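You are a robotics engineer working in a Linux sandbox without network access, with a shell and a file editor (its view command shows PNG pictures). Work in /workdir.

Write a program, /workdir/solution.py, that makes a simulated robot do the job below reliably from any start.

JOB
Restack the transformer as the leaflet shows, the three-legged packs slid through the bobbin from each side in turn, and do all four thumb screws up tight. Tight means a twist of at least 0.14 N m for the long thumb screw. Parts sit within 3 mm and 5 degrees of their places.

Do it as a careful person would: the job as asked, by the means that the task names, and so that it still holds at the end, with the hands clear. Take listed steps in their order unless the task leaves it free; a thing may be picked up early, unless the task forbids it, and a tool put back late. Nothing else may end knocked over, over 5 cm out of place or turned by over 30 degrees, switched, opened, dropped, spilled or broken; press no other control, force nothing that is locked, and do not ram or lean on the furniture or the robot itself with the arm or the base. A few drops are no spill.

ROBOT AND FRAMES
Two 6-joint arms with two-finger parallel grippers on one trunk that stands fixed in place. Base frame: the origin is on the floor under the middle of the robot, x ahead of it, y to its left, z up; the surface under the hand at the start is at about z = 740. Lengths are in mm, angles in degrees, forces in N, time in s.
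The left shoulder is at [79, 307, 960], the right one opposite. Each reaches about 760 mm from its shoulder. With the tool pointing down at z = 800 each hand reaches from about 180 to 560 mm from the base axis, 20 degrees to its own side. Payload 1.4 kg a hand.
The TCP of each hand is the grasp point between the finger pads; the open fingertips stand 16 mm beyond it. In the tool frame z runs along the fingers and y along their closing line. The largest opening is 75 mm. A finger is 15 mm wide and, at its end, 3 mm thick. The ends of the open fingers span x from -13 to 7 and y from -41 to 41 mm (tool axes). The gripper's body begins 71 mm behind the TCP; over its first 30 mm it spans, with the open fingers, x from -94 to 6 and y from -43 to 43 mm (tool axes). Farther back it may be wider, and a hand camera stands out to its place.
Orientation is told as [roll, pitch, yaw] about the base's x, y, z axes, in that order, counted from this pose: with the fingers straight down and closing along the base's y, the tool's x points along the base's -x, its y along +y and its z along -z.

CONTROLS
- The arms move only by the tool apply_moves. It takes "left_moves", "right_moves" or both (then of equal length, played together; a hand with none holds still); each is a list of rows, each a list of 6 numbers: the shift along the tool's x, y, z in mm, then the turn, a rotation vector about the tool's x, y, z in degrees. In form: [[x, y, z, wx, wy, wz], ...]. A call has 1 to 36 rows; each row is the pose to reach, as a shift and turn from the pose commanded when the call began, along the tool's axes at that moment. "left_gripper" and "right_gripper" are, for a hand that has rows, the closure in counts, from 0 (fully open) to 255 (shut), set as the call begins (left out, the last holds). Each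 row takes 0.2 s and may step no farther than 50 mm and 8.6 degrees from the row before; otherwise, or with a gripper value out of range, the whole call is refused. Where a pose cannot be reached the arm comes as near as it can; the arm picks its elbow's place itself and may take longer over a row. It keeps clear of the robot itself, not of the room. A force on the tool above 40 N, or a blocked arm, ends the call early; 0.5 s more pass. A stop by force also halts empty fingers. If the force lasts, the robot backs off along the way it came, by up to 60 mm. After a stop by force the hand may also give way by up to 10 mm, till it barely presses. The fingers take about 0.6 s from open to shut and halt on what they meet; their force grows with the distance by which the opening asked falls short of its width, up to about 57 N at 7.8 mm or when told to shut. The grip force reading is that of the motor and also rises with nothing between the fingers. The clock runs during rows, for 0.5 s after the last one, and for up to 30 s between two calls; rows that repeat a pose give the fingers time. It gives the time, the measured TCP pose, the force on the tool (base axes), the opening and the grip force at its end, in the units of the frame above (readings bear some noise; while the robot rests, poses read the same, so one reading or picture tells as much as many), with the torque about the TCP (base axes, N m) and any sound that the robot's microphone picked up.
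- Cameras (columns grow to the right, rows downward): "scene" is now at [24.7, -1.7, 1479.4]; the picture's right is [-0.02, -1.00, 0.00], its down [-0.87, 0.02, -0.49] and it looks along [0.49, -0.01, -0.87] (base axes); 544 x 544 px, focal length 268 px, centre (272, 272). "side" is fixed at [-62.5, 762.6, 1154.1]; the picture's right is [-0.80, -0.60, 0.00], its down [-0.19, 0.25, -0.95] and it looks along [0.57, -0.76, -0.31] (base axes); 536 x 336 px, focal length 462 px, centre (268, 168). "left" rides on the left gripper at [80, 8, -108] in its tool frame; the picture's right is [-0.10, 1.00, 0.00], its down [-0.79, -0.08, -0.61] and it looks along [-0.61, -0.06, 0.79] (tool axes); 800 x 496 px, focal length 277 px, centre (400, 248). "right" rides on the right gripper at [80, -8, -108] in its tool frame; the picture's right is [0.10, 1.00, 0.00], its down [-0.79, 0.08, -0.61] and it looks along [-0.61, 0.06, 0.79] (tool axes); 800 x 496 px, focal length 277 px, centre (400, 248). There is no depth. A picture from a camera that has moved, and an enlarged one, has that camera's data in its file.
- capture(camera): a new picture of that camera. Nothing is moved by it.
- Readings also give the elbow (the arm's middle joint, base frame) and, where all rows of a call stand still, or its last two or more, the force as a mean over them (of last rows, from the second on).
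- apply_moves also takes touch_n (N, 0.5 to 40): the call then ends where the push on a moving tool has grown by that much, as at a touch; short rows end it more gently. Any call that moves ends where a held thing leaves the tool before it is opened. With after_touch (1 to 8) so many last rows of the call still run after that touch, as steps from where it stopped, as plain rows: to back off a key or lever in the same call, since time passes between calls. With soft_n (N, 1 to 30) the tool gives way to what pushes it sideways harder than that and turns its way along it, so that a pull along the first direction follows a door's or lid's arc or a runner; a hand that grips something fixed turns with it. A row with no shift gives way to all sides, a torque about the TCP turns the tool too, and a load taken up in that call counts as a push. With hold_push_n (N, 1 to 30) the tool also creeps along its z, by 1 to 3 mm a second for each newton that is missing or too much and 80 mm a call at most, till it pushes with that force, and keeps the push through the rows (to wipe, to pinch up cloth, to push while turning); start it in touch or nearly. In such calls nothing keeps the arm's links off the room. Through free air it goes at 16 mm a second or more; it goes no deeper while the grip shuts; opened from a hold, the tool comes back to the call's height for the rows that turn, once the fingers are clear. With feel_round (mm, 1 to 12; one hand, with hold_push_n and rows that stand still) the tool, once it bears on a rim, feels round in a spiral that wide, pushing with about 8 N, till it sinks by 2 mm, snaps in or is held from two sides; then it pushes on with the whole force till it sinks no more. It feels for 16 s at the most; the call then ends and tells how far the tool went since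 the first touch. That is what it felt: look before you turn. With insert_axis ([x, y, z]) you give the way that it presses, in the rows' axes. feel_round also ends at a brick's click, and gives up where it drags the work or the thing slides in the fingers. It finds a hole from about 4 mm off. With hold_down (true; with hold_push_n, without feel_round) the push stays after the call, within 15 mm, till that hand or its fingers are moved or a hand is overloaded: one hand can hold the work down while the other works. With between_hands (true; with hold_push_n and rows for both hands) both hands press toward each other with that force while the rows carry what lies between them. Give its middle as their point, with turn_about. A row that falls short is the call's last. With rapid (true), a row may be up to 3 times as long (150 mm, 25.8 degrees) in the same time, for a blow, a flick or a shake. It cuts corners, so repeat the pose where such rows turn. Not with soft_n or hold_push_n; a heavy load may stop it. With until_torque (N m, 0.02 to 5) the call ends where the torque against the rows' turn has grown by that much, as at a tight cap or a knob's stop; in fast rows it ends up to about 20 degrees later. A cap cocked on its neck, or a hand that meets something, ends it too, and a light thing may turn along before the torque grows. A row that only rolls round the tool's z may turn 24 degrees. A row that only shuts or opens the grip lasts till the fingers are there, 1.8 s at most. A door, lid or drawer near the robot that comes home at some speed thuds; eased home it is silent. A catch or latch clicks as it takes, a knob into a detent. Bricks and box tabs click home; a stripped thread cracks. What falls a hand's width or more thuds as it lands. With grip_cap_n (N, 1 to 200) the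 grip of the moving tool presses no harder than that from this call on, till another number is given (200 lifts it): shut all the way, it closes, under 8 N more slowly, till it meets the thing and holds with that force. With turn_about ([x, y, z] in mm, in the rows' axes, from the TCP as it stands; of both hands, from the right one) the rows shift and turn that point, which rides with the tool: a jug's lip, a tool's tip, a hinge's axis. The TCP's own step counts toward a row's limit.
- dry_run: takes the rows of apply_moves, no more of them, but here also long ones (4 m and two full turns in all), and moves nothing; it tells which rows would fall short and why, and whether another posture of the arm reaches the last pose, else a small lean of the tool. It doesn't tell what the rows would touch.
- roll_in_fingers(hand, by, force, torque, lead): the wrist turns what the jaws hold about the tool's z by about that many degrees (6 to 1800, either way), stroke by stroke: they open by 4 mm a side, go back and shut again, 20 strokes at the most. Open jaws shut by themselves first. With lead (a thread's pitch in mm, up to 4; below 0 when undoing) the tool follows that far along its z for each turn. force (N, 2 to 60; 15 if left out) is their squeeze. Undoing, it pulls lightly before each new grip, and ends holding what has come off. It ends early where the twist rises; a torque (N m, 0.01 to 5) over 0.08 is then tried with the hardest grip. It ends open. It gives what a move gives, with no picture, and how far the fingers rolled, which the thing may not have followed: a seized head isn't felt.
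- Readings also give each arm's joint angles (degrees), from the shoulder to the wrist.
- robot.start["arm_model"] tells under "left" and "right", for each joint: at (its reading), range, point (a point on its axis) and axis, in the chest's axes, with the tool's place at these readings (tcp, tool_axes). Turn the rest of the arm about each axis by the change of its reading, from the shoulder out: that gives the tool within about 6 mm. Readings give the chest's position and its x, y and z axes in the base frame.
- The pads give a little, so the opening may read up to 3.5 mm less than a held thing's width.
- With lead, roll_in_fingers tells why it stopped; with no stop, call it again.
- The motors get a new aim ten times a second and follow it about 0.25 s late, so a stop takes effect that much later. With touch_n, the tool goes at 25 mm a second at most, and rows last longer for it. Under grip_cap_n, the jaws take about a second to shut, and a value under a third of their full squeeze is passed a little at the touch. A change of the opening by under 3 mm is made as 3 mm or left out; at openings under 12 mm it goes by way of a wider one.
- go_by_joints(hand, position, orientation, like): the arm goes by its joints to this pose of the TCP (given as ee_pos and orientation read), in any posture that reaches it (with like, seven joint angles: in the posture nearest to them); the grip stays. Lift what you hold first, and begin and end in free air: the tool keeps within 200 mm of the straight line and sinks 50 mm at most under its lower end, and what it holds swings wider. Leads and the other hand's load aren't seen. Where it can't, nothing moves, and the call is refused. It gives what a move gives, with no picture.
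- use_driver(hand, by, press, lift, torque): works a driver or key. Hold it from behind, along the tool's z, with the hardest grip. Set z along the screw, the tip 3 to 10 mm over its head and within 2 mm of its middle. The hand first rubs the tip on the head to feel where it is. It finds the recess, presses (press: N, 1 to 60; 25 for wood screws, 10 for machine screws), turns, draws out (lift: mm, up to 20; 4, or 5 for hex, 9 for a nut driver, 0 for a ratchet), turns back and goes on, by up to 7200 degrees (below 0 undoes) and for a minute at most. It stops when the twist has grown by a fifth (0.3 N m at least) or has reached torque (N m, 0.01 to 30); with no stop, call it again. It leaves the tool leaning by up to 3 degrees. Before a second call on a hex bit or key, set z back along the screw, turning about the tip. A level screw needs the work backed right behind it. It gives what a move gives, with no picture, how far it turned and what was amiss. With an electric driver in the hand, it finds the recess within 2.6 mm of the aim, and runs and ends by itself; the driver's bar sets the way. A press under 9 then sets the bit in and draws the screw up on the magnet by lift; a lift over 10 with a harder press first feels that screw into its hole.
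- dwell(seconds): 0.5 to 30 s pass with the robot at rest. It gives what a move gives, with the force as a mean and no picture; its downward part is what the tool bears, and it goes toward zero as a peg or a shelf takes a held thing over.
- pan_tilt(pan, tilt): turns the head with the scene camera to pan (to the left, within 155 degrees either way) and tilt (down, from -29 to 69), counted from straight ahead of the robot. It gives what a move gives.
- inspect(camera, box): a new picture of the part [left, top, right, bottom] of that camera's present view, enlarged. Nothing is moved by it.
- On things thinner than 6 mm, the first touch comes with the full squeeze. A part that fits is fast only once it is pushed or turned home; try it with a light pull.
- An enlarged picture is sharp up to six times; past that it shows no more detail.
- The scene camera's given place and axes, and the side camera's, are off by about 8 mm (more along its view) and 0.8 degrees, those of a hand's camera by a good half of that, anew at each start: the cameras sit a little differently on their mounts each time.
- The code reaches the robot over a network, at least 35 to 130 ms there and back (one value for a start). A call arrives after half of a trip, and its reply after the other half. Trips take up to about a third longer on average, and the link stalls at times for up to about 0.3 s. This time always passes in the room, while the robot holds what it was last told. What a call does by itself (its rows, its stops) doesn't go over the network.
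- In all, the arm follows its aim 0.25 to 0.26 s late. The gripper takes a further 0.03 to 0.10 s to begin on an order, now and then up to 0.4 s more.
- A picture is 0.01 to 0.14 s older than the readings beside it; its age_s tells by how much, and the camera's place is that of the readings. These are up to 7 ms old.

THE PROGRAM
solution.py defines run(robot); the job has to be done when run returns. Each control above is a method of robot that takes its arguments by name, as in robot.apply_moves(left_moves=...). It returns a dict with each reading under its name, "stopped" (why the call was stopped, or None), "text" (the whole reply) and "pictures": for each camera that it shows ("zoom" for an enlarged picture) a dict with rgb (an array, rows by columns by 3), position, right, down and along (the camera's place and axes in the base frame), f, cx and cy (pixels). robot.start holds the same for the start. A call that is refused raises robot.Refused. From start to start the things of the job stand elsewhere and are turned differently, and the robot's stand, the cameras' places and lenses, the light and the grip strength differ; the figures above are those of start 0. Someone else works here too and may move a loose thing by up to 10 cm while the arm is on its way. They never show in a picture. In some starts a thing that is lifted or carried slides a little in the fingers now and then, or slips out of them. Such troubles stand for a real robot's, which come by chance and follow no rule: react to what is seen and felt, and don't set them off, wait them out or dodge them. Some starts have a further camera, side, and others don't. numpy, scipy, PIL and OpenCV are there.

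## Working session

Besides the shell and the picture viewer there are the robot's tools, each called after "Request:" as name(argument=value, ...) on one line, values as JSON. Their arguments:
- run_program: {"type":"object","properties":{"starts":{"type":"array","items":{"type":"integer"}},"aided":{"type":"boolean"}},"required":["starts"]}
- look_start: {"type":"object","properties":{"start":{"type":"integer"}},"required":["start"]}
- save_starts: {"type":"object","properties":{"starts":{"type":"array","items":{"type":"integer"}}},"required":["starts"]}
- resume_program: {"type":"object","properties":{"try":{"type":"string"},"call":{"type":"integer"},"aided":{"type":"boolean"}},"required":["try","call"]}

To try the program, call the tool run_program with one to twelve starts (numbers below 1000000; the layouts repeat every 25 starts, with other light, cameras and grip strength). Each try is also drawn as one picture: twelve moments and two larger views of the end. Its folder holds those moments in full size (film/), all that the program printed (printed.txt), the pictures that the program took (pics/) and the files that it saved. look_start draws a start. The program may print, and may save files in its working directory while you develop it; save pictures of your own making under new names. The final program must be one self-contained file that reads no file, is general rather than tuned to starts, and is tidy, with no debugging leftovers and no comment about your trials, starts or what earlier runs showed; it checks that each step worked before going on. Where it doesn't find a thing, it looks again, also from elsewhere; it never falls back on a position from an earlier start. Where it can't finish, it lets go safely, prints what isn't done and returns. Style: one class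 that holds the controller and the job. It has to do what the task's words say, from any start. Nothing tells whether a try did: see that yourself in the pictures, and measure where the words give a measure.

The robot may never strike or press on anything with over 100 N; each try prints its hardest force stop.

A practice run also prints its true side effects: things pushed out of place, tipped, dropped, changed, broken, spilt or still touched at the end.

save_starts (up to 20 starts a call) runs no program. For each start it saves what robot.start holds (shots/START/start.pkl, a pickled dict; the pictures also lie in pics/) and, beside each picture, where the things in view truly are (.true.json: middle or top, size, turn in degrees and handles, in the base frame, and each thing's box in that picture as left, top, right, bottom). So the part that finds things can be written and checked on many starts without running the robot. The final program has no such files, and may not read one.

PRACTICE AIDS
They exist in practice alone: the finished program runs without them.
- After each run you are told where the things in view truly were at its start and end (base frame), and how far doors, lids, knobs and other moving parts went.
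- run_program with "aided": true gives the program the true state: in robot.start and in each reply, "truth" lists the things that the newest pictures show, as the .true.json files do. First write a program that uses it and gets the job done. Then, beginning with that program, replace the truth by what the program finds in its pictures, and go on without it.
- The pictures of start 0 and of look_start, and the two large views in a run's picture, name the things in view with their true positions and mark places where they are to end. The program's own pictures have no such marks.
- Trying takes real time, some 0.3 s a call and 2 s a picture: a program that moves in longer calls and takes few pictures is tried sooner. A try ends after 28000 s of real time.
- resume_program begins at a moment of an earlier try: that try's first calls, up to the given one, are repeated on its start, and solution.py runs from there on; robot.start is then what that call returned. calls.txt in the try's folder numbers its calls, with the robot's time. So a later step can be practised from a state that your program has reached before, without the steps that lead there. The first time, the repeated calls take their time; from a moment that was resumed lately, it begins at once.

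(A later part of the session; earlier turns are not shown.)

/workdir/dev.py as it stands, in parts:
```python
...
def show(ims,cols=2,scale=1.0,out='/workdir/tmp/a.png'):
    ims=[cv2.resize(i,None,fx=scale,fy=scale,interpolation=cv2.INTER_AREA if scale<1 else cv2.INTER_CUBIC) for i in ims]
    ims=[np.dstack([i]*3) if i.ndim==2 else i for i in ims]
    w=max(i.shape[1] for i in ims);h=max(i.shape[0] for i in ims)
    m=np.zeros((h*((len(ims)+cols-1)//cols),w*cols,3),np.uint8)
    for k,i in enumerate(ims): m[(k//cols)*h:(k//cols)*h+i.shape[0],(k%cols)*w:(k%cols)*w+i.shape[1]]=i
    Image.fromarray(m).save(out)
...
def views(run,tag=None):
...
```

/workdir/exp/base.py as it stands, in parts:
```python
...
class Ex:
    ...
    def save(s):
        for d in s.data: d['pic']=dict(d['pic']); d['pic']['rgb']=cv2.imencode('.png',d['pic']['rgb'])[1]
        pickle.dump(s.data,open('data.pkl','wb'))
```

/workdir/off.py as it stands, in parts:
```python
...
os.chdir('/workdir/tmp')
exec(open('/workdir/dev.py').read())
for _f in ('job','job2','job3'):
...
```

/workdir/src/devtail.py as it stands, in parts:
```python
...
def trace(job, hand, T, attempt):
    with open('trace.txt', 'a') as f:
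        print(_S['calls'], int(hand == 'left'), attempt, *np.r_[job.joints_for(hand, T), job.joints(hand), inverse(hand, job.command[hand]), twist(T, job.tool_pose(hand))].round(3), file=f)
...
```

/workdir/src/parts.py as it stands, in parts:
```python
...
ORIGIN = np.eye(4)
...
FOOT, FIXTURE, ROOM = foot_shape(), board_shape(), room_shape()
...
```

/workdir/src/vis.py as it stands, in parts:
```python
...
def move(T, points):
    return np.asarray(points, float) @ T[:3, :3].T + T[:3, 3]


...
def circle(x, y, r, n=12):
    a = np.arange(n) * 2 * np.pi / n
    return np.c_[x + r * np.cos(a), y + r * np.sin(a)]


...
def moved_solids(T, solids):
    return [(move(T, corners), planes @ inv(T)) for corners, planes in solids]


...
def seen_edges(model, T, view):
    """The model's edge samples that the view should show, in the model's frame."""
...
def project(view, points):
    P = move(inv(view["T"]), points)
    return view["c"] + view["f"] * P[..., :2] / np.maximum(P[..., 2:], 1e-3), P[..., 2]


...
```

```bash
cd /workdir && cut -c1-220 runs/010_start0/log.txt
```

```text
[  69 c  45 t  85 cpu   0] STEP bobbin left 0.7 [-105.19   38.36    1.81   -0.16   -0.15   75.24] [-29.  38.  96.  41. 114.  73.]
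[  74 c  48 t  90 cpu   0]   fixture 0.74 326 [ 0.3   0.25 -0.87 -0.05 -0.06  0.02]
[  74 c  48 t  90 cpu   1]   look bobbin 0.85 274 [-2.3  -0.19  3.57 -0.29  0.34 -0.24]
[  77 c  51 t  93 cpu   1]   look bobbin 0.83 275 [ 0.45  0.4   0.02 -0.33  0.15  0.17]
[  80 c  53 t  95 cpu   1]   at pick [-0.14  0.16  0.27  0.14  0.08 -0.16]
[  84 c  54 t  98 cpu   1]   gripped 32.0 17.4
[  88 c  56 t 100 cpu   1]   grip 0.61 275 [-0.63 -0.06 -0.73  0.09  0.72 -0.01]
[  97 c  58 t 104 cpu   2]   work 0.7 350 [-0.6  -1.62  0.79 -0.21  0.09  0.06]
[  97 c  58 t 104 cpu   2]   grip 0.67 275 [ 0.18 -0.03 -0.16  0.06  0.23 -0.02]
[ 102 c  61 t 106 cpu   2]   work 0.65 350 [ 0.01  0.01  0.06 -0.02  0.   -0.  ]
[ 102 c  61 t 106 cpu   2]   grip 0.68 275 [ 0.02  0.01 -0.   -0.03  0.1  -0.02]
[ 102 c  61 t 106 cpu   2]   steer [-0.75 -0.16 -0.87 -0.04  0.52 -0.25] [0.99 0.25 1.04]
[ 114 c  69 t 111 cpu   2]   work 0.67 350 [ 0.5   0.73  0.79 -0.1  -0.05  0.08]
[ 114 c  69 t 111 cpu   2]   grip 0.66 275 [ 0.16  0.03 -0.08 -0.04  0.16  0.04]
[ 114 c  69 t 111 cpu   2]   steer [ 0.92 -0.98  0.77 -0.04 -0.18  0.06] [1.   1.01 0.83]
[ 118 c  71 t 112 cpu   2]   work 0.65 345 [ 0.33  0.44  0.03  0.01 -0.03  0.01]
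[ 118 c  71 t 112 cpu   2]   grip 0.62 276 [ 0.03 -0.01  0.15 -0.02  0.18  0.01]
[ 118 c  71 t 112 cpu   2]   steer [ 0.06 -0.54  0.65  0.14  0.24  0.24] [0.19 0.66 0.76]
[ 129 c  79 t 118 cpu   3]   work 0.62 343 [ 0.21  0.34  0.38  0.04 -0.08  0.08]
[ 129 c  79 t 118 cpu   3]   grip 0.66 275 [-0.08 -0.01 -0.08  0.04 -0.2  -0.01]
[ 129 c  79 t 118 cpu   3]   steer [-0.33 -0.12 -1.82 -0.11 -0.3   0.06] [0.45 0.18 1.94]
[ 140 c  87 t 123 cpu   3]   work 0.65 347 [-0.27  0.25 -1.17  0.04  0.14  0.07]
[ 140 c  87 t 123 cpu   3]   grip 0.66 276 [ 0.04  0.01  0.04 -0.05 -0.02 -0.  ]
[ 140 c  87 t 123 cpu   3]   steer [ 0.69 -0.55  2.05 -0.02 -0.26 -0.05] [0.79 0.58 2.13]
[ 152 c  95 t 129 cpu   3]   work 0.65 326 [ 0.86  0.56  0.66 -0.04 -0.05  0.04]
[ 152 c  95 t 129 cpu   3]   grip 0.63 275 [-0.09 -0.01 -0.09  0.06 -0.19 -0.07]
[ 152 c  95 t 129 cpu   3]   steer [-1.76  0.56 -1.77  0.1   0.21 -0.06] [1.85 0.61 1.85]
[ 160 c  99 t 132 cpu   3]   work 0.64 340 [-0.67 -0.06 -0.99  0.    0.04 -0.12]
[ 160 c  99 t 132 cpu   3]   grip 0.67 259 [ 0.04  0.   -0.   -0.02  0.09 -0.02]
[ 160 c  99 t 132 cpu   3]   steer [ 0.7  -0.11  1.79 -0.24 -0.15  0.1 ] [0.77 0.23 1.89]
[ 164 c 101 t 133 cpu   3]   work 0.65 340 [ 0.02 -0.07 -0.02 -0.    0.02 -0.01]
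[ 164 c 101 t 133 cpu   3]   grip 0.68 257 [ 0.01  0.01  0.02 -0.   -0.    0.03]
[ 164 c 101 t 133 cpu   3]   steer [ 0.67 -0.11  0.68 -0.23 -0.18  0.09] [0.75 0.22 0.79]
[ 170 c 104 t 136 cpu   4]   work 0.67 324 [-0.01 -1.14  1.31 -0.04 -0.09 -0.07]
[ 170 c 104 t 136 cpu   4]   placed bobbin 0.71 165 [ 0.62 -0.2   0.54 -0.05 -0.1  -0.12] ['wound b [ 0.  0. 17.] y90.0 t0']
[ 170 c 104 t 136 cpu   4] CHECKPOINT step0
[ 170 c 104 t 136 cpu   4] STEP straight pack left 0.6 [-94.17 255.98 -12.11  -4.43  -0.17  -0.21] [ -1.  33. 109.  38. 107.  88.]
[ 178 c 107 t 141 cpu   4]   fixture 0.85 13 [-0.14 -0.    0.08  0.    0.    0.01]
[ 178 c 107 t 141 cpu   4]   look straight pack 1.01 136 [-2.37  1.8  -0.61  5.3   0.36  0.1 ]
[ 182 c 110 t 143 cpu   5]   look straight pack 1.04 136 [-0.11  0.14 -0.44  0.04  0.17 -0.08]
[ 185 c 112 t 146 cpu   5]   at pick [-0.09  0.22 -0.47  0.22  0.19  0.12]
[ 190 c 113 t 148 cpu   5]   gripped 65.1 56.9
[ 194 c 115 t 150 cpu   5]   grip 0.76 120 [-0.53 -0.02  0.17 -0.06  1.84 -0.14]
[ 201 c 117 t 153 cpu   5]   work 0.58 266 [ 0.63  1.56 -0.79 -0.05  0.01  0.17]
[ 201 c 117 t 153 cpu   5]   grip 0.65 120 [ 0.12 -0.07 -0.15 -0.    2.21  0.02]
[ 205 c 120 t 155 cpu   5]   work 0.58 281 [-0.26 -0.53 -0.24  0.05  0.   -0.01]
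[ 206 c 120 t 155 cpu   5]   grip 0.63 120 [-0.03 -0.01 -0.02 -0.01  0.19 -0.  ]
[ 206 c 120 t 155 cpu   5]   steer [ 0.58  1.4   1.11  0.39 -0.24 -0.1 ] [0.58 1.45 1.23]
[ 211 c 124 t 157 cpu   6]   work 0.6 222 [-0.4  -0.09  0.36 -0.08 -0.07  0.03]
[ 211 c 124 t 157 cpu   6]   grip 0.63 120 [ 0.1   0.04 -0.02 -0.01 -1.78 -0.01]
[ 211 c 124 t 157 cpu   6]   steer [ 1.41 -0.67 -1.14 -1.8  -0.18 -0.03] [1.41 0.68 1.23]
[ 232 c 133 t 164 cpu   6]   work 0.56 252 [-0.88 -1.73  0.48  0.22  0.05 -0.24]
[ 232 c 133 t 164 cpu   6]   grip 0.65 120 [-0.15  0.01  0.15 -0.02  0.34  0.  ]
[ 232 c 133 t 164 cpu   6]   steer [ 1.28  0.8  -0.64 -0.1  -0.17  0.33] [1.28 0.95 0.72]
[ 248 c 141 t 170 cpu   6]   work 0.58 255 [ 0.61  0.4   0.12 -0.26 -0.01  0.01]
[ 249 c 141 t 170 cpu   6]   grip 0.65 120 [ 0.04  0.01 -0.04 -0.03 -0.26  0.04]
[ 249 c 141 t 170 cpu   6]   steer [-1.72  1.01 -0.54  0.38  0.09  0.1 ] [1.72 1.05 0.58]
[ 263 c 149 t 175 cpu   6]   work 0.49 254 [-0.06 -0.02 -0.4   0.12  0.05 -0.05]
[ 263 c 149 t 175 cpu   6]   grip 0.65 120 [ 0.02 -0.01 -0.03 -0.01  0.12  0.  ]
[ 263 c 149 t 175 cpu   6]   steer [-0.46  0.19 -0.5  -0.01 -0.08 -0.02] [0.46 0.2  0.54]
[ 276 c 157 t 181 cpu   6]   work 0.51 255 [ 0.18  0.1  -0.06  0.14  0.01  0.04]
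[ 276 c 157 t 181 cpu   6]   grip 0.64 120 [ 0.03  0.01 -0.03 -0.01 -0.08  0.  ]
[ 276 c 157 t 181 cpu   6]   steer [-0.65  0.35 -0.41 -0.13  0.1  -0.03] [0.65 0.37 0.46]
[ 290 c 165 t 186 cpu   7]   work 0.55 254 [-0.1  -0.29 -0.12  0.14  0.01  0.01]
[ 290 c 165 t 186 cpu   7]   grip 0.66 120 [ 0.08  0.04 -0.12 -0.01  0.09  0.01]
[ 290 c 165 t 186 cpu   7]   steer [ 0.59  0.54  0.34  0.11  0.28 -0.02] [0.59 0.55 0.47]
[ 294 c 168 t 189 cpu   7]   work 0.62 230 [-0.   -0.15  1.04 -0.3  -0.18 -0.14]
[ 294 c 168 t 189 cpu   7]   placed straight pack 0.61 136 [ 0.31 -0.29  0.19  0.35 -0.02 -0.11] ['straigh [ 0. 22.  4.] y-90.0 t0']
[ 294 c 168 t 189 cpu   7] CHECKPOINT step1
[ 294 c 168 t 189 cpu   7] STEP three-legged pack right 1.1 [ -94.43 -166.13  -12.08   -0.17    0.01  179.97] [ 15.  34. 112.  24.  56. -70.]
[ 303 c 172 t 198 cpu   7]   fixture 0.45 246 [-1.33  1.39 -2.24 -0.03 -0.01 -0.01]
[ 304 c 172 t 198 cpu   7]   look three-legged pack 0.93 244 [-1.82 -0.43 -0.72 -0.37  0.45  0.29]
[ 307 c 175 t 200 cpu   8]   look three-legged pack 0.96 255 [0.01 1.02 0.02 0.02 0.03 0.06]
[ 309 c 177 t 203 cpu   8]   at pick [ 0.39 -0.75  0.12 -0.12  0.05  0.01]
[ 313 c 178 t 205 cpu   8]   gripped 65.1 56.7
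[ 318 c 180 t 207 cpu   8]   grip 0.76 233 [-0.44  0.02 -0.2   0.08 -0.21 -0.09]
[ 322 c 182 t 209 cpu   8]   work 0.5 155 [-1.28  0.55  0.17  0.14 -0.05  0.12]
[ 323 c 182 t 209 cpu   8]   grip 0.57 235 [ 0.06  0.1   0.05  0.12 -0.12  0.04]
[ 327 c 186 t 212 cpu   9]   work 0.62 97 [-0.47  4.01  0.26 -0.42  0.    0.25]
[ 327 c 186 t 212 cpu   9]   grip 0.59 235 [-0.05  0.01 -0.1  -0.05 -0.09 -0.04]
[ 327 c 186 t 212 cpu   9]   steer [-0.27 -3.35 -0.3   0.47  0.18 -0.1 ] [0.29 3.39 0.51]
[ 333 c 190 t 215 cpu   9]   work 0.49 157 [ 0.82 -2.43  0.15  0.01  0.03 -0.11]
[ 333 c 190 t 215 cpu   9]   grip 0.55 235 [ 0.01 -0.01  0.03 -0.09  0.05 -0.03]
[ 333 c 190 t 215 cpu   9]   steer [-0.81  2.61 -0.37  0.01  0.04 -0.04] [0.82 2.63 0.39]
[ 342 c 197 t 220 cpu  10]   work 0.5 160 [ 0.72 -1.4  -0.25 -0.15  0.04 -0.02]
[ 342 c 197 t 220 cpu  10]   grip 0.56 235 [-0.02 -0.02  0.02 -0.01 -0.02 -0.  ]
[ 342 c 197 t 220 cpu  10]   steer [-0.33  0.58 -0.16 -0.04 -0.05  0.15] [0.38 0.65 0.19]
[ 363 c 206 t 228 cpu  10]   work 0.52 139 [-3.7   7.42 -0.04  0.5   0.02  0.52]
[ 363 c 206 t 228 cpu  10]   grip 0.55 241 [-0.19 -0.1  -0.97 -0.48 -5.52 -0.5 ]
[ 363 c 206 t 228 cpu  10]   steer [  2.77 -32.91  -0.25  -0.19   0.34   0.01] [ 2.78 32.91  0.48]
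[ 383 c 214 t 234 cpu  11]   work 0.56 142 [-0.96  2.49  0.4   0.15  0.04 -0.24]
[ 383 c 214 t 234 cpu  11]   grip 0.52 242 [ 0.13  0.04 -0.77 -0.59 -5.59 -0.11]
[ 383 c 214 t 234 cpu  11]   steer [  2.8  -32.73   0.11  -0.36   0.09   0.64] [ 2.98 33.03  0.25]
[ 402 c 222 t 240 cpu  12]   work 0.53 140 [-0.55  1.3   0.04  0.31  0.13 -0.75]
[ 402 c 222 t 240 cpu  12]   grip 0.58 240 [ 0.21  0.07 -0.32 -0.16 -5.77  0.19]
[ 402 c 222 t 240 cpu  12]   steer [  1.63 -31.59   0.07  -0.29  -0.15   0.39] [ 1.74 31.77  0.22]
[ 419 c 230 t 246 cpu  12]   work 0.61 138 [ 0.94  6.52  0.73 -0.44  0.4  -1.15]
[ 420 c 230 t 246 cpu  12]   grip 0.57 177 [-0.32  0.14  0.45  0.52 -2.03  0.32]
[ 420 c 230 t 246 cpu  12]   steer [-0.69 -2.28  0.43  3.42 -1.11  0.79] [0.98 2.67 2.16]
[ 426 c 232 t 249 cpu  12] STOP clock: 249.2
left_ee_pos: [245.4, 519.9, 1002.8]
left_orientation: [0.7, 1.2, 21.3]
left_wrist_force: [0.0, 0.2, 0.0]
left_torque: [-0.03, -0.05, 0.02]
left_opening: 74.1
left_grip_force: 0.0
left_joint angles: [-45.7, 13.0, 0.0, 85.1, 82.7, 91.1, -24.3]
left_elbow: [115.0, 356.9, 1217.0]
right_ee_p
[ 427 c 233 t 249 cpu  13]   work 0.48 255 [ 1.57 -0.65  0.64  0.08 -0.09 -0.17]
[ 428 c 233 t 249 cpu  13]   grip 0.51 237 [ 0.28 -0.11 -0.33 -0.1   0.46 -0.02]
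[ 428 c 233 t 249 cpu  13]   steer [-27.77 -19.63  38.15  -1.99   1.76  -0.05] [27.79 19.68 39.54]
[ 433 c 237 t 253 cpu  13]   work 0.55 218 [ 0.59 -0.56  0.67  0.08 -0.11  0.02]
[ 433 c 237 t 253 cpu  13]   placed three-legged pack 0.17 228 [-29.34 -21.39  -1.31  -1.99   1.8    0.64] []
[ 433 c 237 t 253 cpu  13] CHECKPOINT step2
```

```bash
cd /workdir && cat > t12.py <<'EOF'
import sys
exec(open('/workdir/dev.py').read())
run=sys.argv[1]; calls=[int(a) for a in sys.argv[3:]]; tag=sys.argv[2]
V=[v for v in views(run,tag) if v['call'] in calls]
ims=[]
for v in V:
    v=dict(v); img=(255*(v['rgb']/255.)**(1/1.4)).astype(np.uint8)
    if os.environ.get('D','1')=='1':
        items=[(FOOT,ORIGIN)]+[(KINDS[t['kind']],t['T']) for t in v['things'] if np.linalg.norm(t['T'][:3,3]-(v['T'][:3,3]+170*v['T'][:3,2]))<160]
        for k,(m,T) in enumerate(items):
            o=[s for j,(m2,T2) in enumerate(items) if j!=k for s in moved_solids(T2,m2['solids'])]
            E=seen_edges(m,T,dict(v,cover=v['cover']+o))
            for a,b in project(v,move(T,E[:,:3]))[0]:
                cv2.circle(img,(int(a*16),int(b*16)),14,[(0,255,0),(255,0,255),(0,255,255),(255,0,0)][k%4],-1,cv2.LINE_AA,4)
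    cv2.putText(img,'%s %d'%(v['tag'],v['call']),(5,20),0,0.6,(255,255,0),2)
    ims.append(img)
show(ims,2,float(os.environ.get('S',1)))
EOF
python3 t12.py 010_start0 work 141 186 197 206; grep -n "" runs/010_start0/calls.txt | sed -n '180,192p'
```

```text
180:180 207.2 s inspect
181:181 209.5 s apply_moves
182:182 209.5 s inspect
183:183 210.7 s apply_moves
184:184 211.4 s apply_moves
185:185 212.5 s apply_moves
186:186 212.5 s inspect
187:187 213.9 s apply_moves
188:188 214.6 s apply_moves
189:189 215.4 s apply_moves
190:190 215.4 s inspect
191:191 216.7 s apply_moves
192:192 217.4 s apply_moves
```

View /workdir/tmp/a.png

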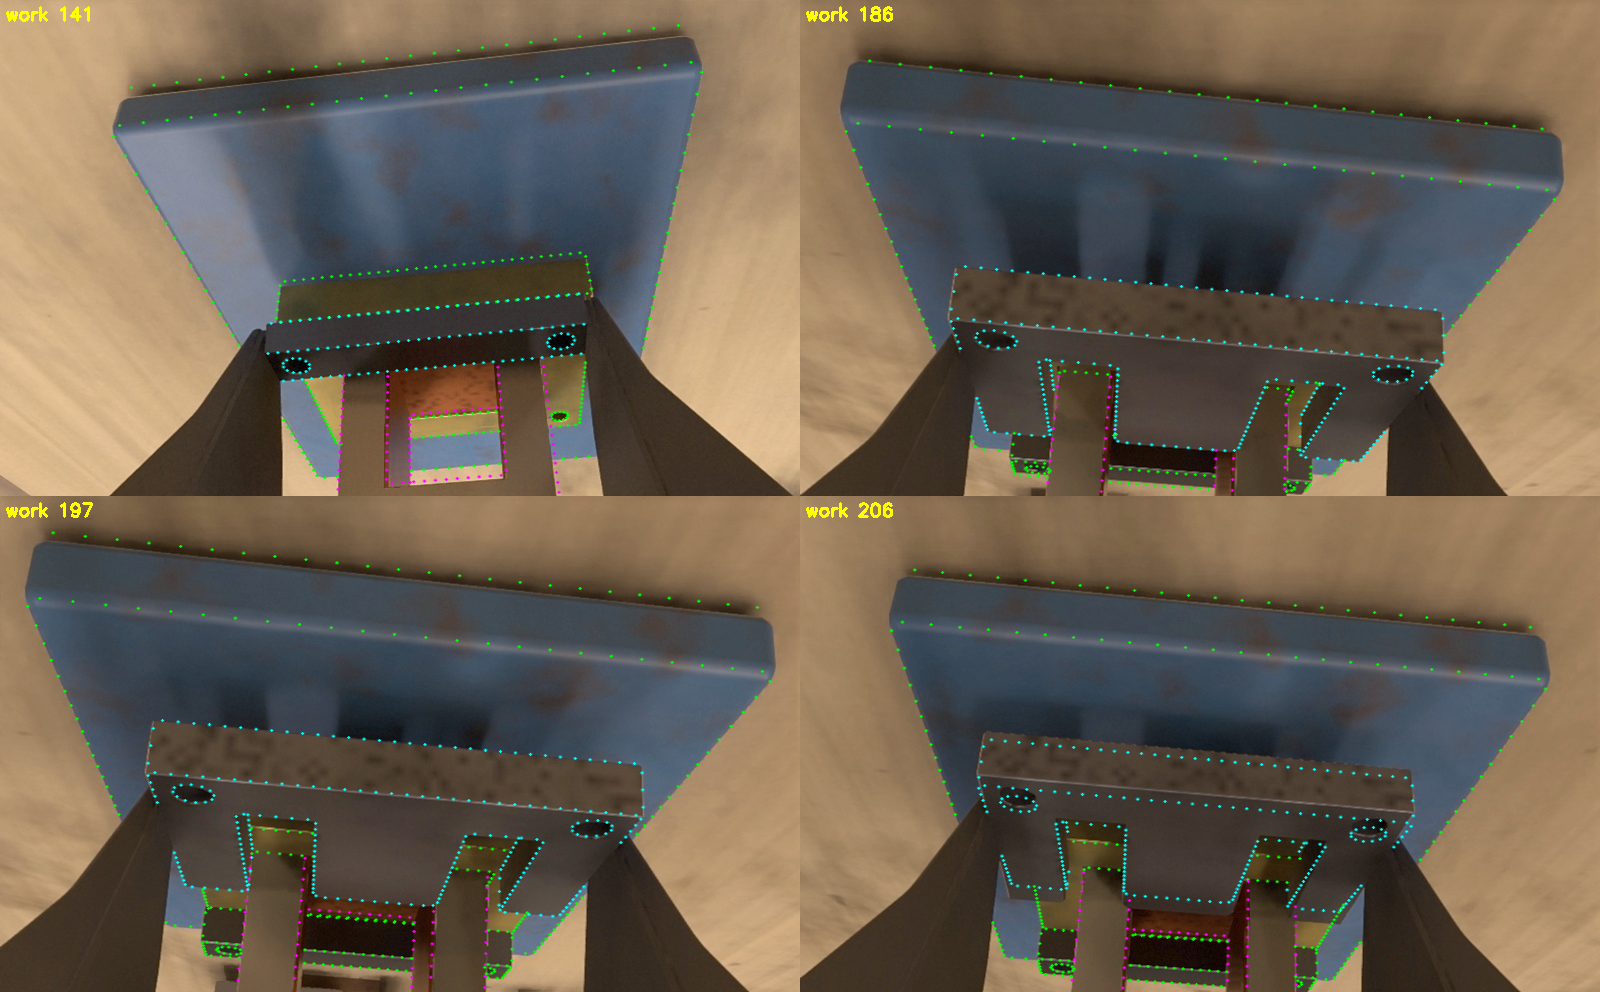

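```bash
cd /workdir && cat > t13.py <<'EOF'
import numpy as np,sys
np.set_printoptions(precision=2,suppress=True,linewidth=220)
D=np.loadtxt(f'runs/{sys.argv[1]}/trace.txt')
lo,hi=int(sys.argv[2]),int(sys.argv[3])
prev=None
for r in D:
    if lo<=r[0]<=hi:
        goal,q,cmd,miss=r[3:9],r[9:15],r[15:21],r[21:27]
        print(int(r[0]),int(r[2]),'err',' '.join('%5.2f'%x for x in goal-q),' | cmd-q',' '.join('%5.2f'%x for x in cmd-q),' | dq',' '.join('%5.2f'%x if abs(x)>0.035 else '    .' for x in (q-prev if prev is not None else 0*q)),' |',miss[:3].round(1))
    prev=r[9:15]
EOF
python3 t13.py 010_start0 60 100;  python3 t13.py 010_start0 124 166
```

```text
60 2 err -0.07 -0.21  0.29 -0.33 -0.40 -0.23  | cmd-q -0.14 -0.00  0.06 -0.89 -0.72 -0.62  | dq -0.05  0.55 -0.65 -0.74 -0.18 -0.47  | [0.6 0.1 0.8]
61 0 err -0.08  0.13  1.32 -1.81 -0.41 -0.20  | cmd-q -0.14 -0.00  0.06 -0.89 -0.72 -0.62  | dq     .     .     .     .     .     .  | [ 0.5  0.1 -6.2]
62 1 err -0.02 -0.43  1.18 -1.27 -0.35 -0.10  | cmd-q -0.08 -0.22  0.96 -1.84 -0.68 -0.48  | dq -0.07  0.56  0.14 -0.54 -0.05 -0.10  | [ 0.5  0.7 -1.1]
63 2 err  0.08 -0.33  0.26 -0.32  0.01 -0.05  | cmd-q  0.00 -0.35  0.68 -1.59 -0.52 -0.48  | dq -0.09 -0.10  0.92 -0.95 -0.36 -0.05  | [1.  0.1 1.8]
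64 3 err  0.10 -0.22 -0.45  0.66  0.19 -0.02  | cmd-q  0.07 -0.42  0.11 -0.79 -0.35 -0.48  | dq     . -0.11  0.72 -0.98 -0.18     .  | [0.4 0.2 3.6]
65 4 err  0.06 -0.01 -0.73  0.88  0.14 -0.10  | cmd-q  0.08 -0.33 -0.43 -0.21 -0.31 -0.58  | dq  0.04 -0.21  0.27 -0.22  0.05  0.08  | [ 0.3 -0.1  3. ]
66 5 err  0.01 -0.03 -0.28  0.78  0.19 -0.06  | cmd-q  0.06 -0.34 -0.40  0.19 -0.19 -0.59  | dq  0.05     . -0.45  0.09 -0.05 -0.05  | [-1.6  0.5  0.9]
67 6 err -0.15  0.01 -0.19  0.58  0.11 -0.09  | cmd-q -0.09 -0.32 -0.46  0.42 -0.17 -0.65  | dq  0.16 -0.04 -0.09  0.20  0.07     .  | [-2.  -0.7  0.3]
68 7 err -0.05  0.18 -0.07  0.30  0.10  0.09  | cmd-q -0.07 -0.14 -0.46  0.47 -0.13 -0.53  | dq -0.09 -0.17 -0.11  0.28     . -0.17  | [-1.4  0.2 -1.5]
69 0 err  0.06 -0.11  0.33 -0.07  0.12  0.09  | cmd-q -0.07 -0.14 -0.46  0.47 -0.13 -0.53  | dq     .     .     .     .     .     .  | [-0.8  1.  -0.8]
70 1 err  0.04 -0.18  0.55 -0.52  0.21  0.24  | cmd-q  0.01 -0.50  0.16 -0.36 -0.02 -0.38  | dq     .  0.07 -0.22  0.45 -0.09 -0.15  | [-0.3  0.2 -0.8]
71 0 err  0.06 -0.38  0.94 -0.90  0.11  0.29  | cmd-q  0.01 -0.50  0.16 -0.36 -0.02 -0.38  | dq     .     .     .     .     .     .  | [-0.2  0.6 -0.7]
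72 1 err  0.01  0.05  0.14 -0.89  0.10  0.33  | cmd-q -0.02 -0.27 -0.25 -0.73 -0.13 -0.29  | dq  0.05 -0.43  0.80     .     . -0.05  | [ 2.3 -1.5 -0.3]
73 2 err -0.10  0.04  0.03 -0.48  0.04  0.25  | cmd-q -0.12 -0.26 -0.27 -0.82 -0.15 -0.18  | dq  0.10     .  0.11 -0.41  0.06  0.08  | [ 1.  -1.6 -0. ]
74 3 err  0.04 -0.07  0.30 -0.38  0.03  0.31  | cmd-q -0.03 -0.35  0.02 -1.00 -0.14  0.03  | dq -0.14  0.11 -0.26 -0.10     . -0.06  | [ 0.4  0.4 -0.5]
75 4 err  0.04 -0.07  0.31 -0.40  0.03  0.31  | cmd-q -0.01 -0.39  0.20 -1.24 -0.13  0.20  | dq     .     .     .     .     .     .  | [ 0.4  0.4 -0.6]
76 5 err  0.05 -0.10  0.38 -0.45  0.03  0.32  | cmd-q  0.02 -0.46  0.46 -1.51 -0.12  0.38  | dq     .     . -0.08  0.05     .     .  | [ 0.3  0.5 -0.7]
77 6 err  0.11  0.06 -0.53  0.51  0.09  0.14  | cmd-q  0.11 -0.36 -0.23 -0.81 -0.06  0.38  | dq -0.07 -0.16  0.91 -0.96 -0.06  0.17  | [0.9 0.5 1.7]
78 7 err  0.03  0.11 -0.61  0.63  0.15  0.14  | cmd-q  0.09 -0.27 -0.62 -0.41  0.05  0.46  | dq  0.08 -0.05  0.09 -0.12 -0.06     .  | [ 0.3 -0.2  1.6]
79 0 err  0.07  0.25 -0.97  1.01  0.13  0.09  | cmd-q  0.09 -0.27 -0.62 -0.41  0.05  0.46  | dq     .     .     .     .     .     .  | [0.5 0.1 1.9]
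80 1 err  0.02  0.09 -0.30  0.92  0.06  0.03  | cmd-q  0.08 -0.30 -0.31 -0.12 -0.05  0.35  | dq  0.05  0.16 -0.67  0.09  0.07  0.06  | [-2.   1.4 -0.2]
81 2 err  0.12  0.20 -0.45  0.96  0.06  0.03  | cmd-q  0.19 -0.14 -0.63  0.43 -0.02  0.36  | dq -0.10 -0.11  0.15 -0.04     .     .  | [-1.2  2.  -0.4]
82 3 err -0.07  0.21  0.06  0.34  0.01  0.06  | cmd-q  0.06 -0.01 -0.37  0.34 -0.05  0.41  | dq  0.20     . -0.51  0.62  0.05     .  | [-2.2  0.7 -2.6]
83 4 err -0.02  0.16  0.10  0.08  0.06 -0.09  | cmd-q  0.07  0.05 -0.29  0.26 -0.00  0.29  | dq -0.05  0.05 -0.04  0.27 -0.05  0.15  | [-1.2  0.3 -2. ]
84 5 err -0.02  0.11 -0.10  0.07  0.09 -0.10  | cmd-q  0.07  0.09 -0.43  0.29  0.05  0.22  | dq     .  0.05  0.20     .     .     .  | [-0.2 -0.4 -0.5]
85 6 err  0.03  0.15 -0.27  0.09  0.05 -0.04  | cmd-q  0.10  0.19 -0.65  0.35  0.05  0.23  | dq -0.04 -0.04  0.16     .  0.04 -0.06  | [ 0.6 -0.3 -0. ]
86 7 err  0.01  0.01  0.17 -0.08  0.05  0.00  | cmd-q  0.10  0.14 -0.37  0.23  0.07  0.25  | dq     .  0.14 -0.44  0.18     . -0.05  | [-0.5  0.3 -0.9]
87 0 err  0.05  0.17  0.10 -0.03  0.13 -0.04  | cmd-q  0.10  0.14 -0.37  0.23  0.07  0.25  | dq     .     .     .     .     .     .  | [-0.6  0.5 -2. ]
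88 1 err  0.03  0.21  0.05  0.08  0.18 -0.09  | cmd-q  0.12  0.33 -0.49  0.39  0.20  0.16  | dq     . -0.04  0.05 -0.11 -0.04  0.05  | [-1.   0.3 -2.2]
89 2 err -0.04 -0.22  0.61 -0.56  0.02 -0.11  | cmd-q  0.07  0.02  0.10 -0.21  0.13  0.09  | dq  0.06  0.43 -0.57  0.64  0.16     .  | [-0.5 -0.2 -0.7]
90 3 err -0.06 -0.16  0.44 -0.52 -0.04 -0.11  | cmd-q  0.02 -0.05  0.27 -0.48  0.07  0.03  | dq     . -0.06  0.18 -0.04  0.06     .  | [ 0.  -0.6 -0.3]
91 4 err -0.03 -0.27  0.53 -0.57  0.05 -0.06  | cmd-q  0.03 -0.25  0.59 -0.81  0.14  0.02  | dq -0.04  0.11 -0.09  0.05 -0.10 -0.05  | [ 0.  -0.5  0.2]
92 5 err -0.03 -0.12 -0.11 -0.30 -0.01 -0.10  | cmd-q  0.01 -0.25  0.25 -0.85  0.10 -0.05  | dq     . -0.15  0.63 -0.27  0.06  0.04  | [ 1.6 -1.4  1.9]
93 6 err  0.03 -0.17  0.01 -0.38  0.01 -0.05  | cmd-q  0.05 -0.36  0.30 -1.09  0.11 -0.05  | dq -0.05  0.05 -0.11  0.08     . -0.05  | [ 1.7 -0.9  1.8]
94 7 err -0.08 -0.10 -0.01 -0.23 -0.10 -0.11  | cmd-q -0.04 -0.38  0.28 -1.15 -0.01 -0.13  | dq  0.11 -0.07     . -0.15  0.12  0.06  | [ 0.8 -1.1  1.2]
96 0 err  0.02  0.40 -0.11 -0.12 -0.05  0.05  | cmd-q  0.05  0.11  0.19 -1.05  0.04  0.02  | dq     .  0.52  0.77 -1.67     . -0.07  | [ 0.3  0.3 -2.8]
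97 1 err -0.02  0.33 -0.28  0.12 -0.07  0.02  | cmd-q  0.03  0.27 -0.04 -0.88 -0.01  0.02  | dq  0.04  0.06  0.17 -0.24     .     .  | [ 0.2 -0.  -1.6]
98 2 err -0.03  0.36 -0.54  0.50 -0.10 -0.03  | cmd-q  0.01  0.48 -0.46 -0.43 -0.09 -0.02  | dq     .     .  0.26 -0.38     .  0.05  | [ 0.   0.1 -0.8]
99 0 err -0.07  0.24 -0.08  0.08 -0.08  0.07  | cmd-q  0.01  0.48 -0.46 -0.43 -0.09 -0.02  | dq     .     .     .     .     .     .  | [-0.6  0.  -1.8]
100 1 err -0.06  0.15 -0.16  0.26 -0.08  0.08  | cmd-q -0.03  0.26 -0.07 -0.68 -0.07  0.09  | dq     .  0.10  0.08 -0.18     .     .  | [-0.6  0.1 -0.7]
125 0 err -0.14 -0.26  0.23  0.74 -0.78 -0.05  | cmd-q -0.14  0.22  0.00  0.28 -0.32 -0.43  | dq -0.94  1.58 -2.82  1.18 -0.94 -0.81  | [-2.8  2.6  0.7]
126 1 err -0.05 -0.19  0.15  0.76 -0.54  0.03  | cmd-q -0.13  0.16  0.05  0.70 -0.51 -0.38  | dq -0.08 -0.07  0.08     . -0.24 -0.09  | [-2.6  2.6  0.5]
127 2 err  0.02 -0.29  0.41  0.01 -0.29  0.19  | cmd-q -0.09 -0.04  0.39  0.36 -0.55 -0.21  | dq -0.07  0.10 -0.26  0.75 -0.25 -0.16  | [-0.6  1.5  0.5]
128 3 err  0.02 -0.29  0.47 -0.13 -0.22  0.08  | cmd-q -0.08 -0.20  0.68  0.21 -0.65 -0.23  | dq     .     . -0.05  0.14 -0.07  0.11  | [-0.5  1.2  0.3]
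129 4 err -0.07 -0.25  0.45 -0.15 -0.22  0.09  | cmd-q -0.16 -0.32  0.92  0.12 -0.77 -0.17  | dq  0.09 -0.05     .     .     .     .  | [-0.8  0.5  0. ]
130 5 err  0.02 -0.23  0.42 -0.11 -0.08  0.09  | cmd-q -0.10 -0.44  1.14  0.07 -0.77 -0.13  | dq -0.09     .     . -0.04 -0.13     .  | [-0.7  0.9  0. ]
131 6 err -0.00  0.03 -0.08  0.28 -0.12  0.11  | cmd-q -0.12 -0.31  0.87  0.40 -0.86 -0.06  | dq     . -0.26  0.51 -0.39  0.04     .  | [-0.5  0.7  0. ]
132 7 err -0.00  0.03 -0.08  0.28 -0.12  0.11  | cmd-q -0.12 -0.29  0.82  0.54 -0.93 -0.00  | dq     .     .     .     .     .     .  | [-0.5  0.7  0. ]
133 0 err -0.14  0.04 -0.26  0.48  0.03  0.20  | cmd-q -0.12 -0.29  0.82  0.54 -0.93 -0.00  | dq     .     .     .     .     .     .  | [-1.2 -0.8  0.7]
134 1 err -0.10  0.19 -0.59  0.64  0.02  0.14  | cmd-q -0.21 -0.13  0.32  0.91 -0.78  0.02  | dq -0.05 -0.15  0.33 -0.17     .  0.06  | [-0.5 -0.7  0.8]
135 2 err -0.05  0.26 -0.69  0.73  0.17  0.20  | cmd-q -0.22  0.04 -0.10  1.34 -0.63  0.16  | dq -0.04 -0.06  0.10 -0.09 -0.14 -0.06  | [-0.5 -0.7  0.7]
136 3 err  0.11  0.21 -0.28 -0.54  0.25  0.17  | cmd-q -0.09  0.15 -0.07  0.47 -0.47  0.24  | dq -0.16  0.04 -0.41  1.27 -0.08     .  | [ 3.1 -1.2 -0.3]
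137 4 err  0.03 -0.21  0.66 -1.17  0.19  0.06  | cmd-q -0.11 -0.17  0.72 -0.46 -0.41  0.23  | dq  0.08  0.43 -0.94  0.63  0.06  0.11  | [ 1.9 -1.2 -0.7]
138 5 err  0.08  0.18 -0.40 -0.48  0.31  0.03  | cmd-q -0.04  0.10  0.02 -0.41 -0.19  0.23  | dq -0.05 -0.40  1.06 -0.69 -0.13  0.04  | [ 3.2 -1.8  0.5]
139 6 err  0.11 -0.12  0.10 -0.47  0.31  0.02  | cmd-q  0.03 -0.10  0.30 -0.66 -0.02  0.24  | dq     .  0.30 -0.50     .     .     .  | [ 1.7 -0.8  0.8]
140 7 err  0.03  0.11 -0.29 -0.07  0.33  0.11  | cmd-q  0.01  0.05 -0.03 -0.52  0.16  0.35  | dq  0.08 -0.23  0.38 -0.40     . -0.09  | [ 1.1 -1.3  0.5]
141 0 err  0.10  0.27 -0.59  0.12  0.34  0.15  | cmd-q  0.01  0.05 -0.03 -0.52  0.16  0.35  | dq     .     .     .     .     .     .  | [ 1.7 -0.9  0.5]
142 1 err  0.03  0.22 -0.49  0.05  0.33  0.08  | cmd-q  0.01  0.16 -0.24 -0.40  0.16  0.31  | dq  0.07  0.05 -0.09  0.07     .  0.07  | [ 1.3 -1.4  0.5]
143 2 err -0.02  0.20 -0.33  0.14  0.23  0.01  | cmd-q -0.03  0.27 -0.35 -0.28  0.23  0.29  | dq  0.05     . -0.17 -0.09  0.10  0.07  | [ 0.1 -1.  -0.2]
144 3 err  0.09  0.02  0.41  0.12  0.29  0.09  | cmd-q  0.07  0.20  0.20 -0.22  0.41  0.38  | dq -0.11  0.18 -0.73     . -0.06 -0.08  | [-2.3  1.2 -2. ]
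145 4 err -0.09 -0.08  0.11  0.01  0.14 -0.04  | cmd-q -0.05  0.11  0.14 -0.27  0.41  0.30  | dq  0.18  0.10  0.30  0.11  0.15  0.13  | [-0.9 -0.8  0.2]
146 5 err -0.01  0.14 -0.51  0.39  0.01  0.02  | cmd-q -0.02  0.29 -0.42  0.12  0.36  0.34  | dq -0.08 -0.22  0.62 -0.38  0.12 -0.07  | [ 0.5 -0.3  1. ]
147 6 err  0.01  0.10 -0.40  0.30  0.00 -0.06  | cmd-q -0.01  0.34 -0.61  0.24  0.35  0.27  | dq     .  0.04 -0.10  0.09     .  0.08  | [ 0.5 -0.1  0.9]
148 7 err  0.01  0.10 -0.40  0.30  0.00 -0.06  | cmd-q -0.00  0.40 -0.84  0.42  0.34  0.23  | dq     .     .     .     .     .     .  | [ 0.5 -0.1  0.9]
149 0 err  0.01  0.22 -0.54  0.40  0.03 -0.01  | cmd-q -0.00  0.40 -0.84  0.42  0.34  0.23  | dq     .     .     .     .     .     .  | [ 0.5 -0.2  0.5]
150 1 err  0.01  0.22 -0.54  0.40  0.03 -0.01  | cmd-q  0.00  0.51 -0.98  0.51  0.38  0.28  | dq     .     .     .     .     .     .  | [ 0.5 -0.2  0.5]
151 2 err -0.03  0.10 -0.14  0.24 -0.01 -0.01  | cmd-q -0.03  0.52 -0.88  0.58  0.34  0.28  | dq  0.04  0.12 -0.41  0.16  0.05     .  | [-0.6  0.1 -0.3]
152 3 err  0.06 -0.28  0.92 -0.49  0.08 -0.04  | cmd-q  0.04  0.20  0.09 -0.02  0.42  0.24  | dq -0.08  0.38 -1.06  0.74 -0.09     .  | [-1.6  1.1 -1.7]
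153 4 err  0.13 -0.29  0.82 -0.50  0.12 -0.01  | cmd-q  0.14  0.03  0.51 -0.30  0.51  0.25  | dq -0.08     .  0.10     . -0.05     .  | [-0.8  1.3 -1.1]
154 5 err -0.08 -0.12  0.12 -0.22 -0.01 -0.00  | cmd-q  0.00  0.04  0.27 -0.30  0.43  0.26  | dq  0.21 -0.17  0.70 -0.28  0.13     .  | [ 0.3 -0.9  0.5]
155 6 err -0.01 -0.02 -0.05 -0.07  0.04  0.00  | cmd-q  0.03  0.07  0.16 -0.27  0.47  0.26  | dq -0.07 -0.10  0.17 -0.15 -0.05     .  | [ 0.5 -0.4  0.4]
156 7 err -0.01 -0.02 -0.05 -0.07  0.04  0.00  | cmd-q  0.03  0.06  0.14 -0.31  0.48  0.26  | dq     .     .     .     .     .     .  | [ 0.5 -0.4  0.4]
157 0 err -0.06  0.14 -0.38  0.19 -0.16 -0.07  | cmd-q  0.03  0.06  0.14 -0.31  0.48  0.26  | dq     .     .     .     .     .     .  | [ 0.6 -0.4  0.4]
158 1 err -0.11  0.17 -0.49  0.31 -0.26 -0.10  | cmd-q -0.07  0.25 -0.30  0.06  0.18  0.16  | dq  0.05     .  0.11 -0.12  0.09     .  | [ 0.5 -0.5  0.6]
159 2 err  0.05  0.13 -0.27  0.24 -0.20 -0.02  | cmd-q  0.02  0.30 -0.37  0.17  0.10  0.18  | dq -0.16  0.04 -0.22  0.06 -0.06 -0.09  | [0.5 0.9 0. ]
160 3 err  0.02 -0.04  0.08  0.22 -0.11  0.01  | cmd-q  0.02  0.21 -0.16  0.29  0.08  0.20  | dq     .  0.16 -0.36     . -0.09     .  | [-0.9  1.  -0.2]
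161 4 err -0.09  0.04 -0.15  0.14 -0.12 -0.07  | cmd-q -0.08  0.28 -0.35  0.32  0.00  0.12  | dq  0.11 -0.08  0.23  0.09     .  0.08  | [-0.2 -0.4  0.2]
162 5 err -0.12  0.21 -0.46  0.42 -0.16 -0.06  | cmd-q -0.15  0.47 -0.75  0.68 -0.11  0.10  | dq     . -0.17  0.31 -0.28  0.04     .  | [-0.3 -0.5  0.1]
163 6 err  0.05 -0.10  0.34  0.00 -0.12 -0.06  | cmd-q -0.05  0.29 -0.21  0.50 -0.16  0.06  | dq -0.17  0.31 -0.80  0.41 -0.04     .  | [-1.   1.4 -0.8]
164 7 err -0.03 -0.57  1.18 -0.96  0.02 -0.03  | cmd-q -0.10 -0.24  0.82 -0.47 -0.09  0.06  | dq  0.08  0.47 -0.84  0.96 -0.14     .  | [-0.5 -0.1 -0.2]
```

```bash
cd /workdir && cat > t14.py <<'EOF'
exec(open('/workdir/dev.py').read())
V={v['call']:v for v in views('010_start0','work')}
L={v['call']:v for v in views('010_start0','look')}
g=lambda i,k=1.8:(255*(i/255.)**(1/k)).astype(np.uint8)
ims=[cv2.resize(g(V[c]['rgb'][296:496,150:650]),None,fx=1.6,fy=1.6,interpolation=cv2.INTER_CUBIC) for c in (197,206,214,222)]
ims+=[g(L[175]['rgb'],1.5),g(V[230]['rgb'],1.5)]
m=np.vstack([np.hstack(ims[:2]),np.hstack(ims[2:4]),np.hstack(ims[4:])])
Image.fromarray(m).save('tmp/a.png')
EOF
python3 t14.py
```

```text
(no output)
```

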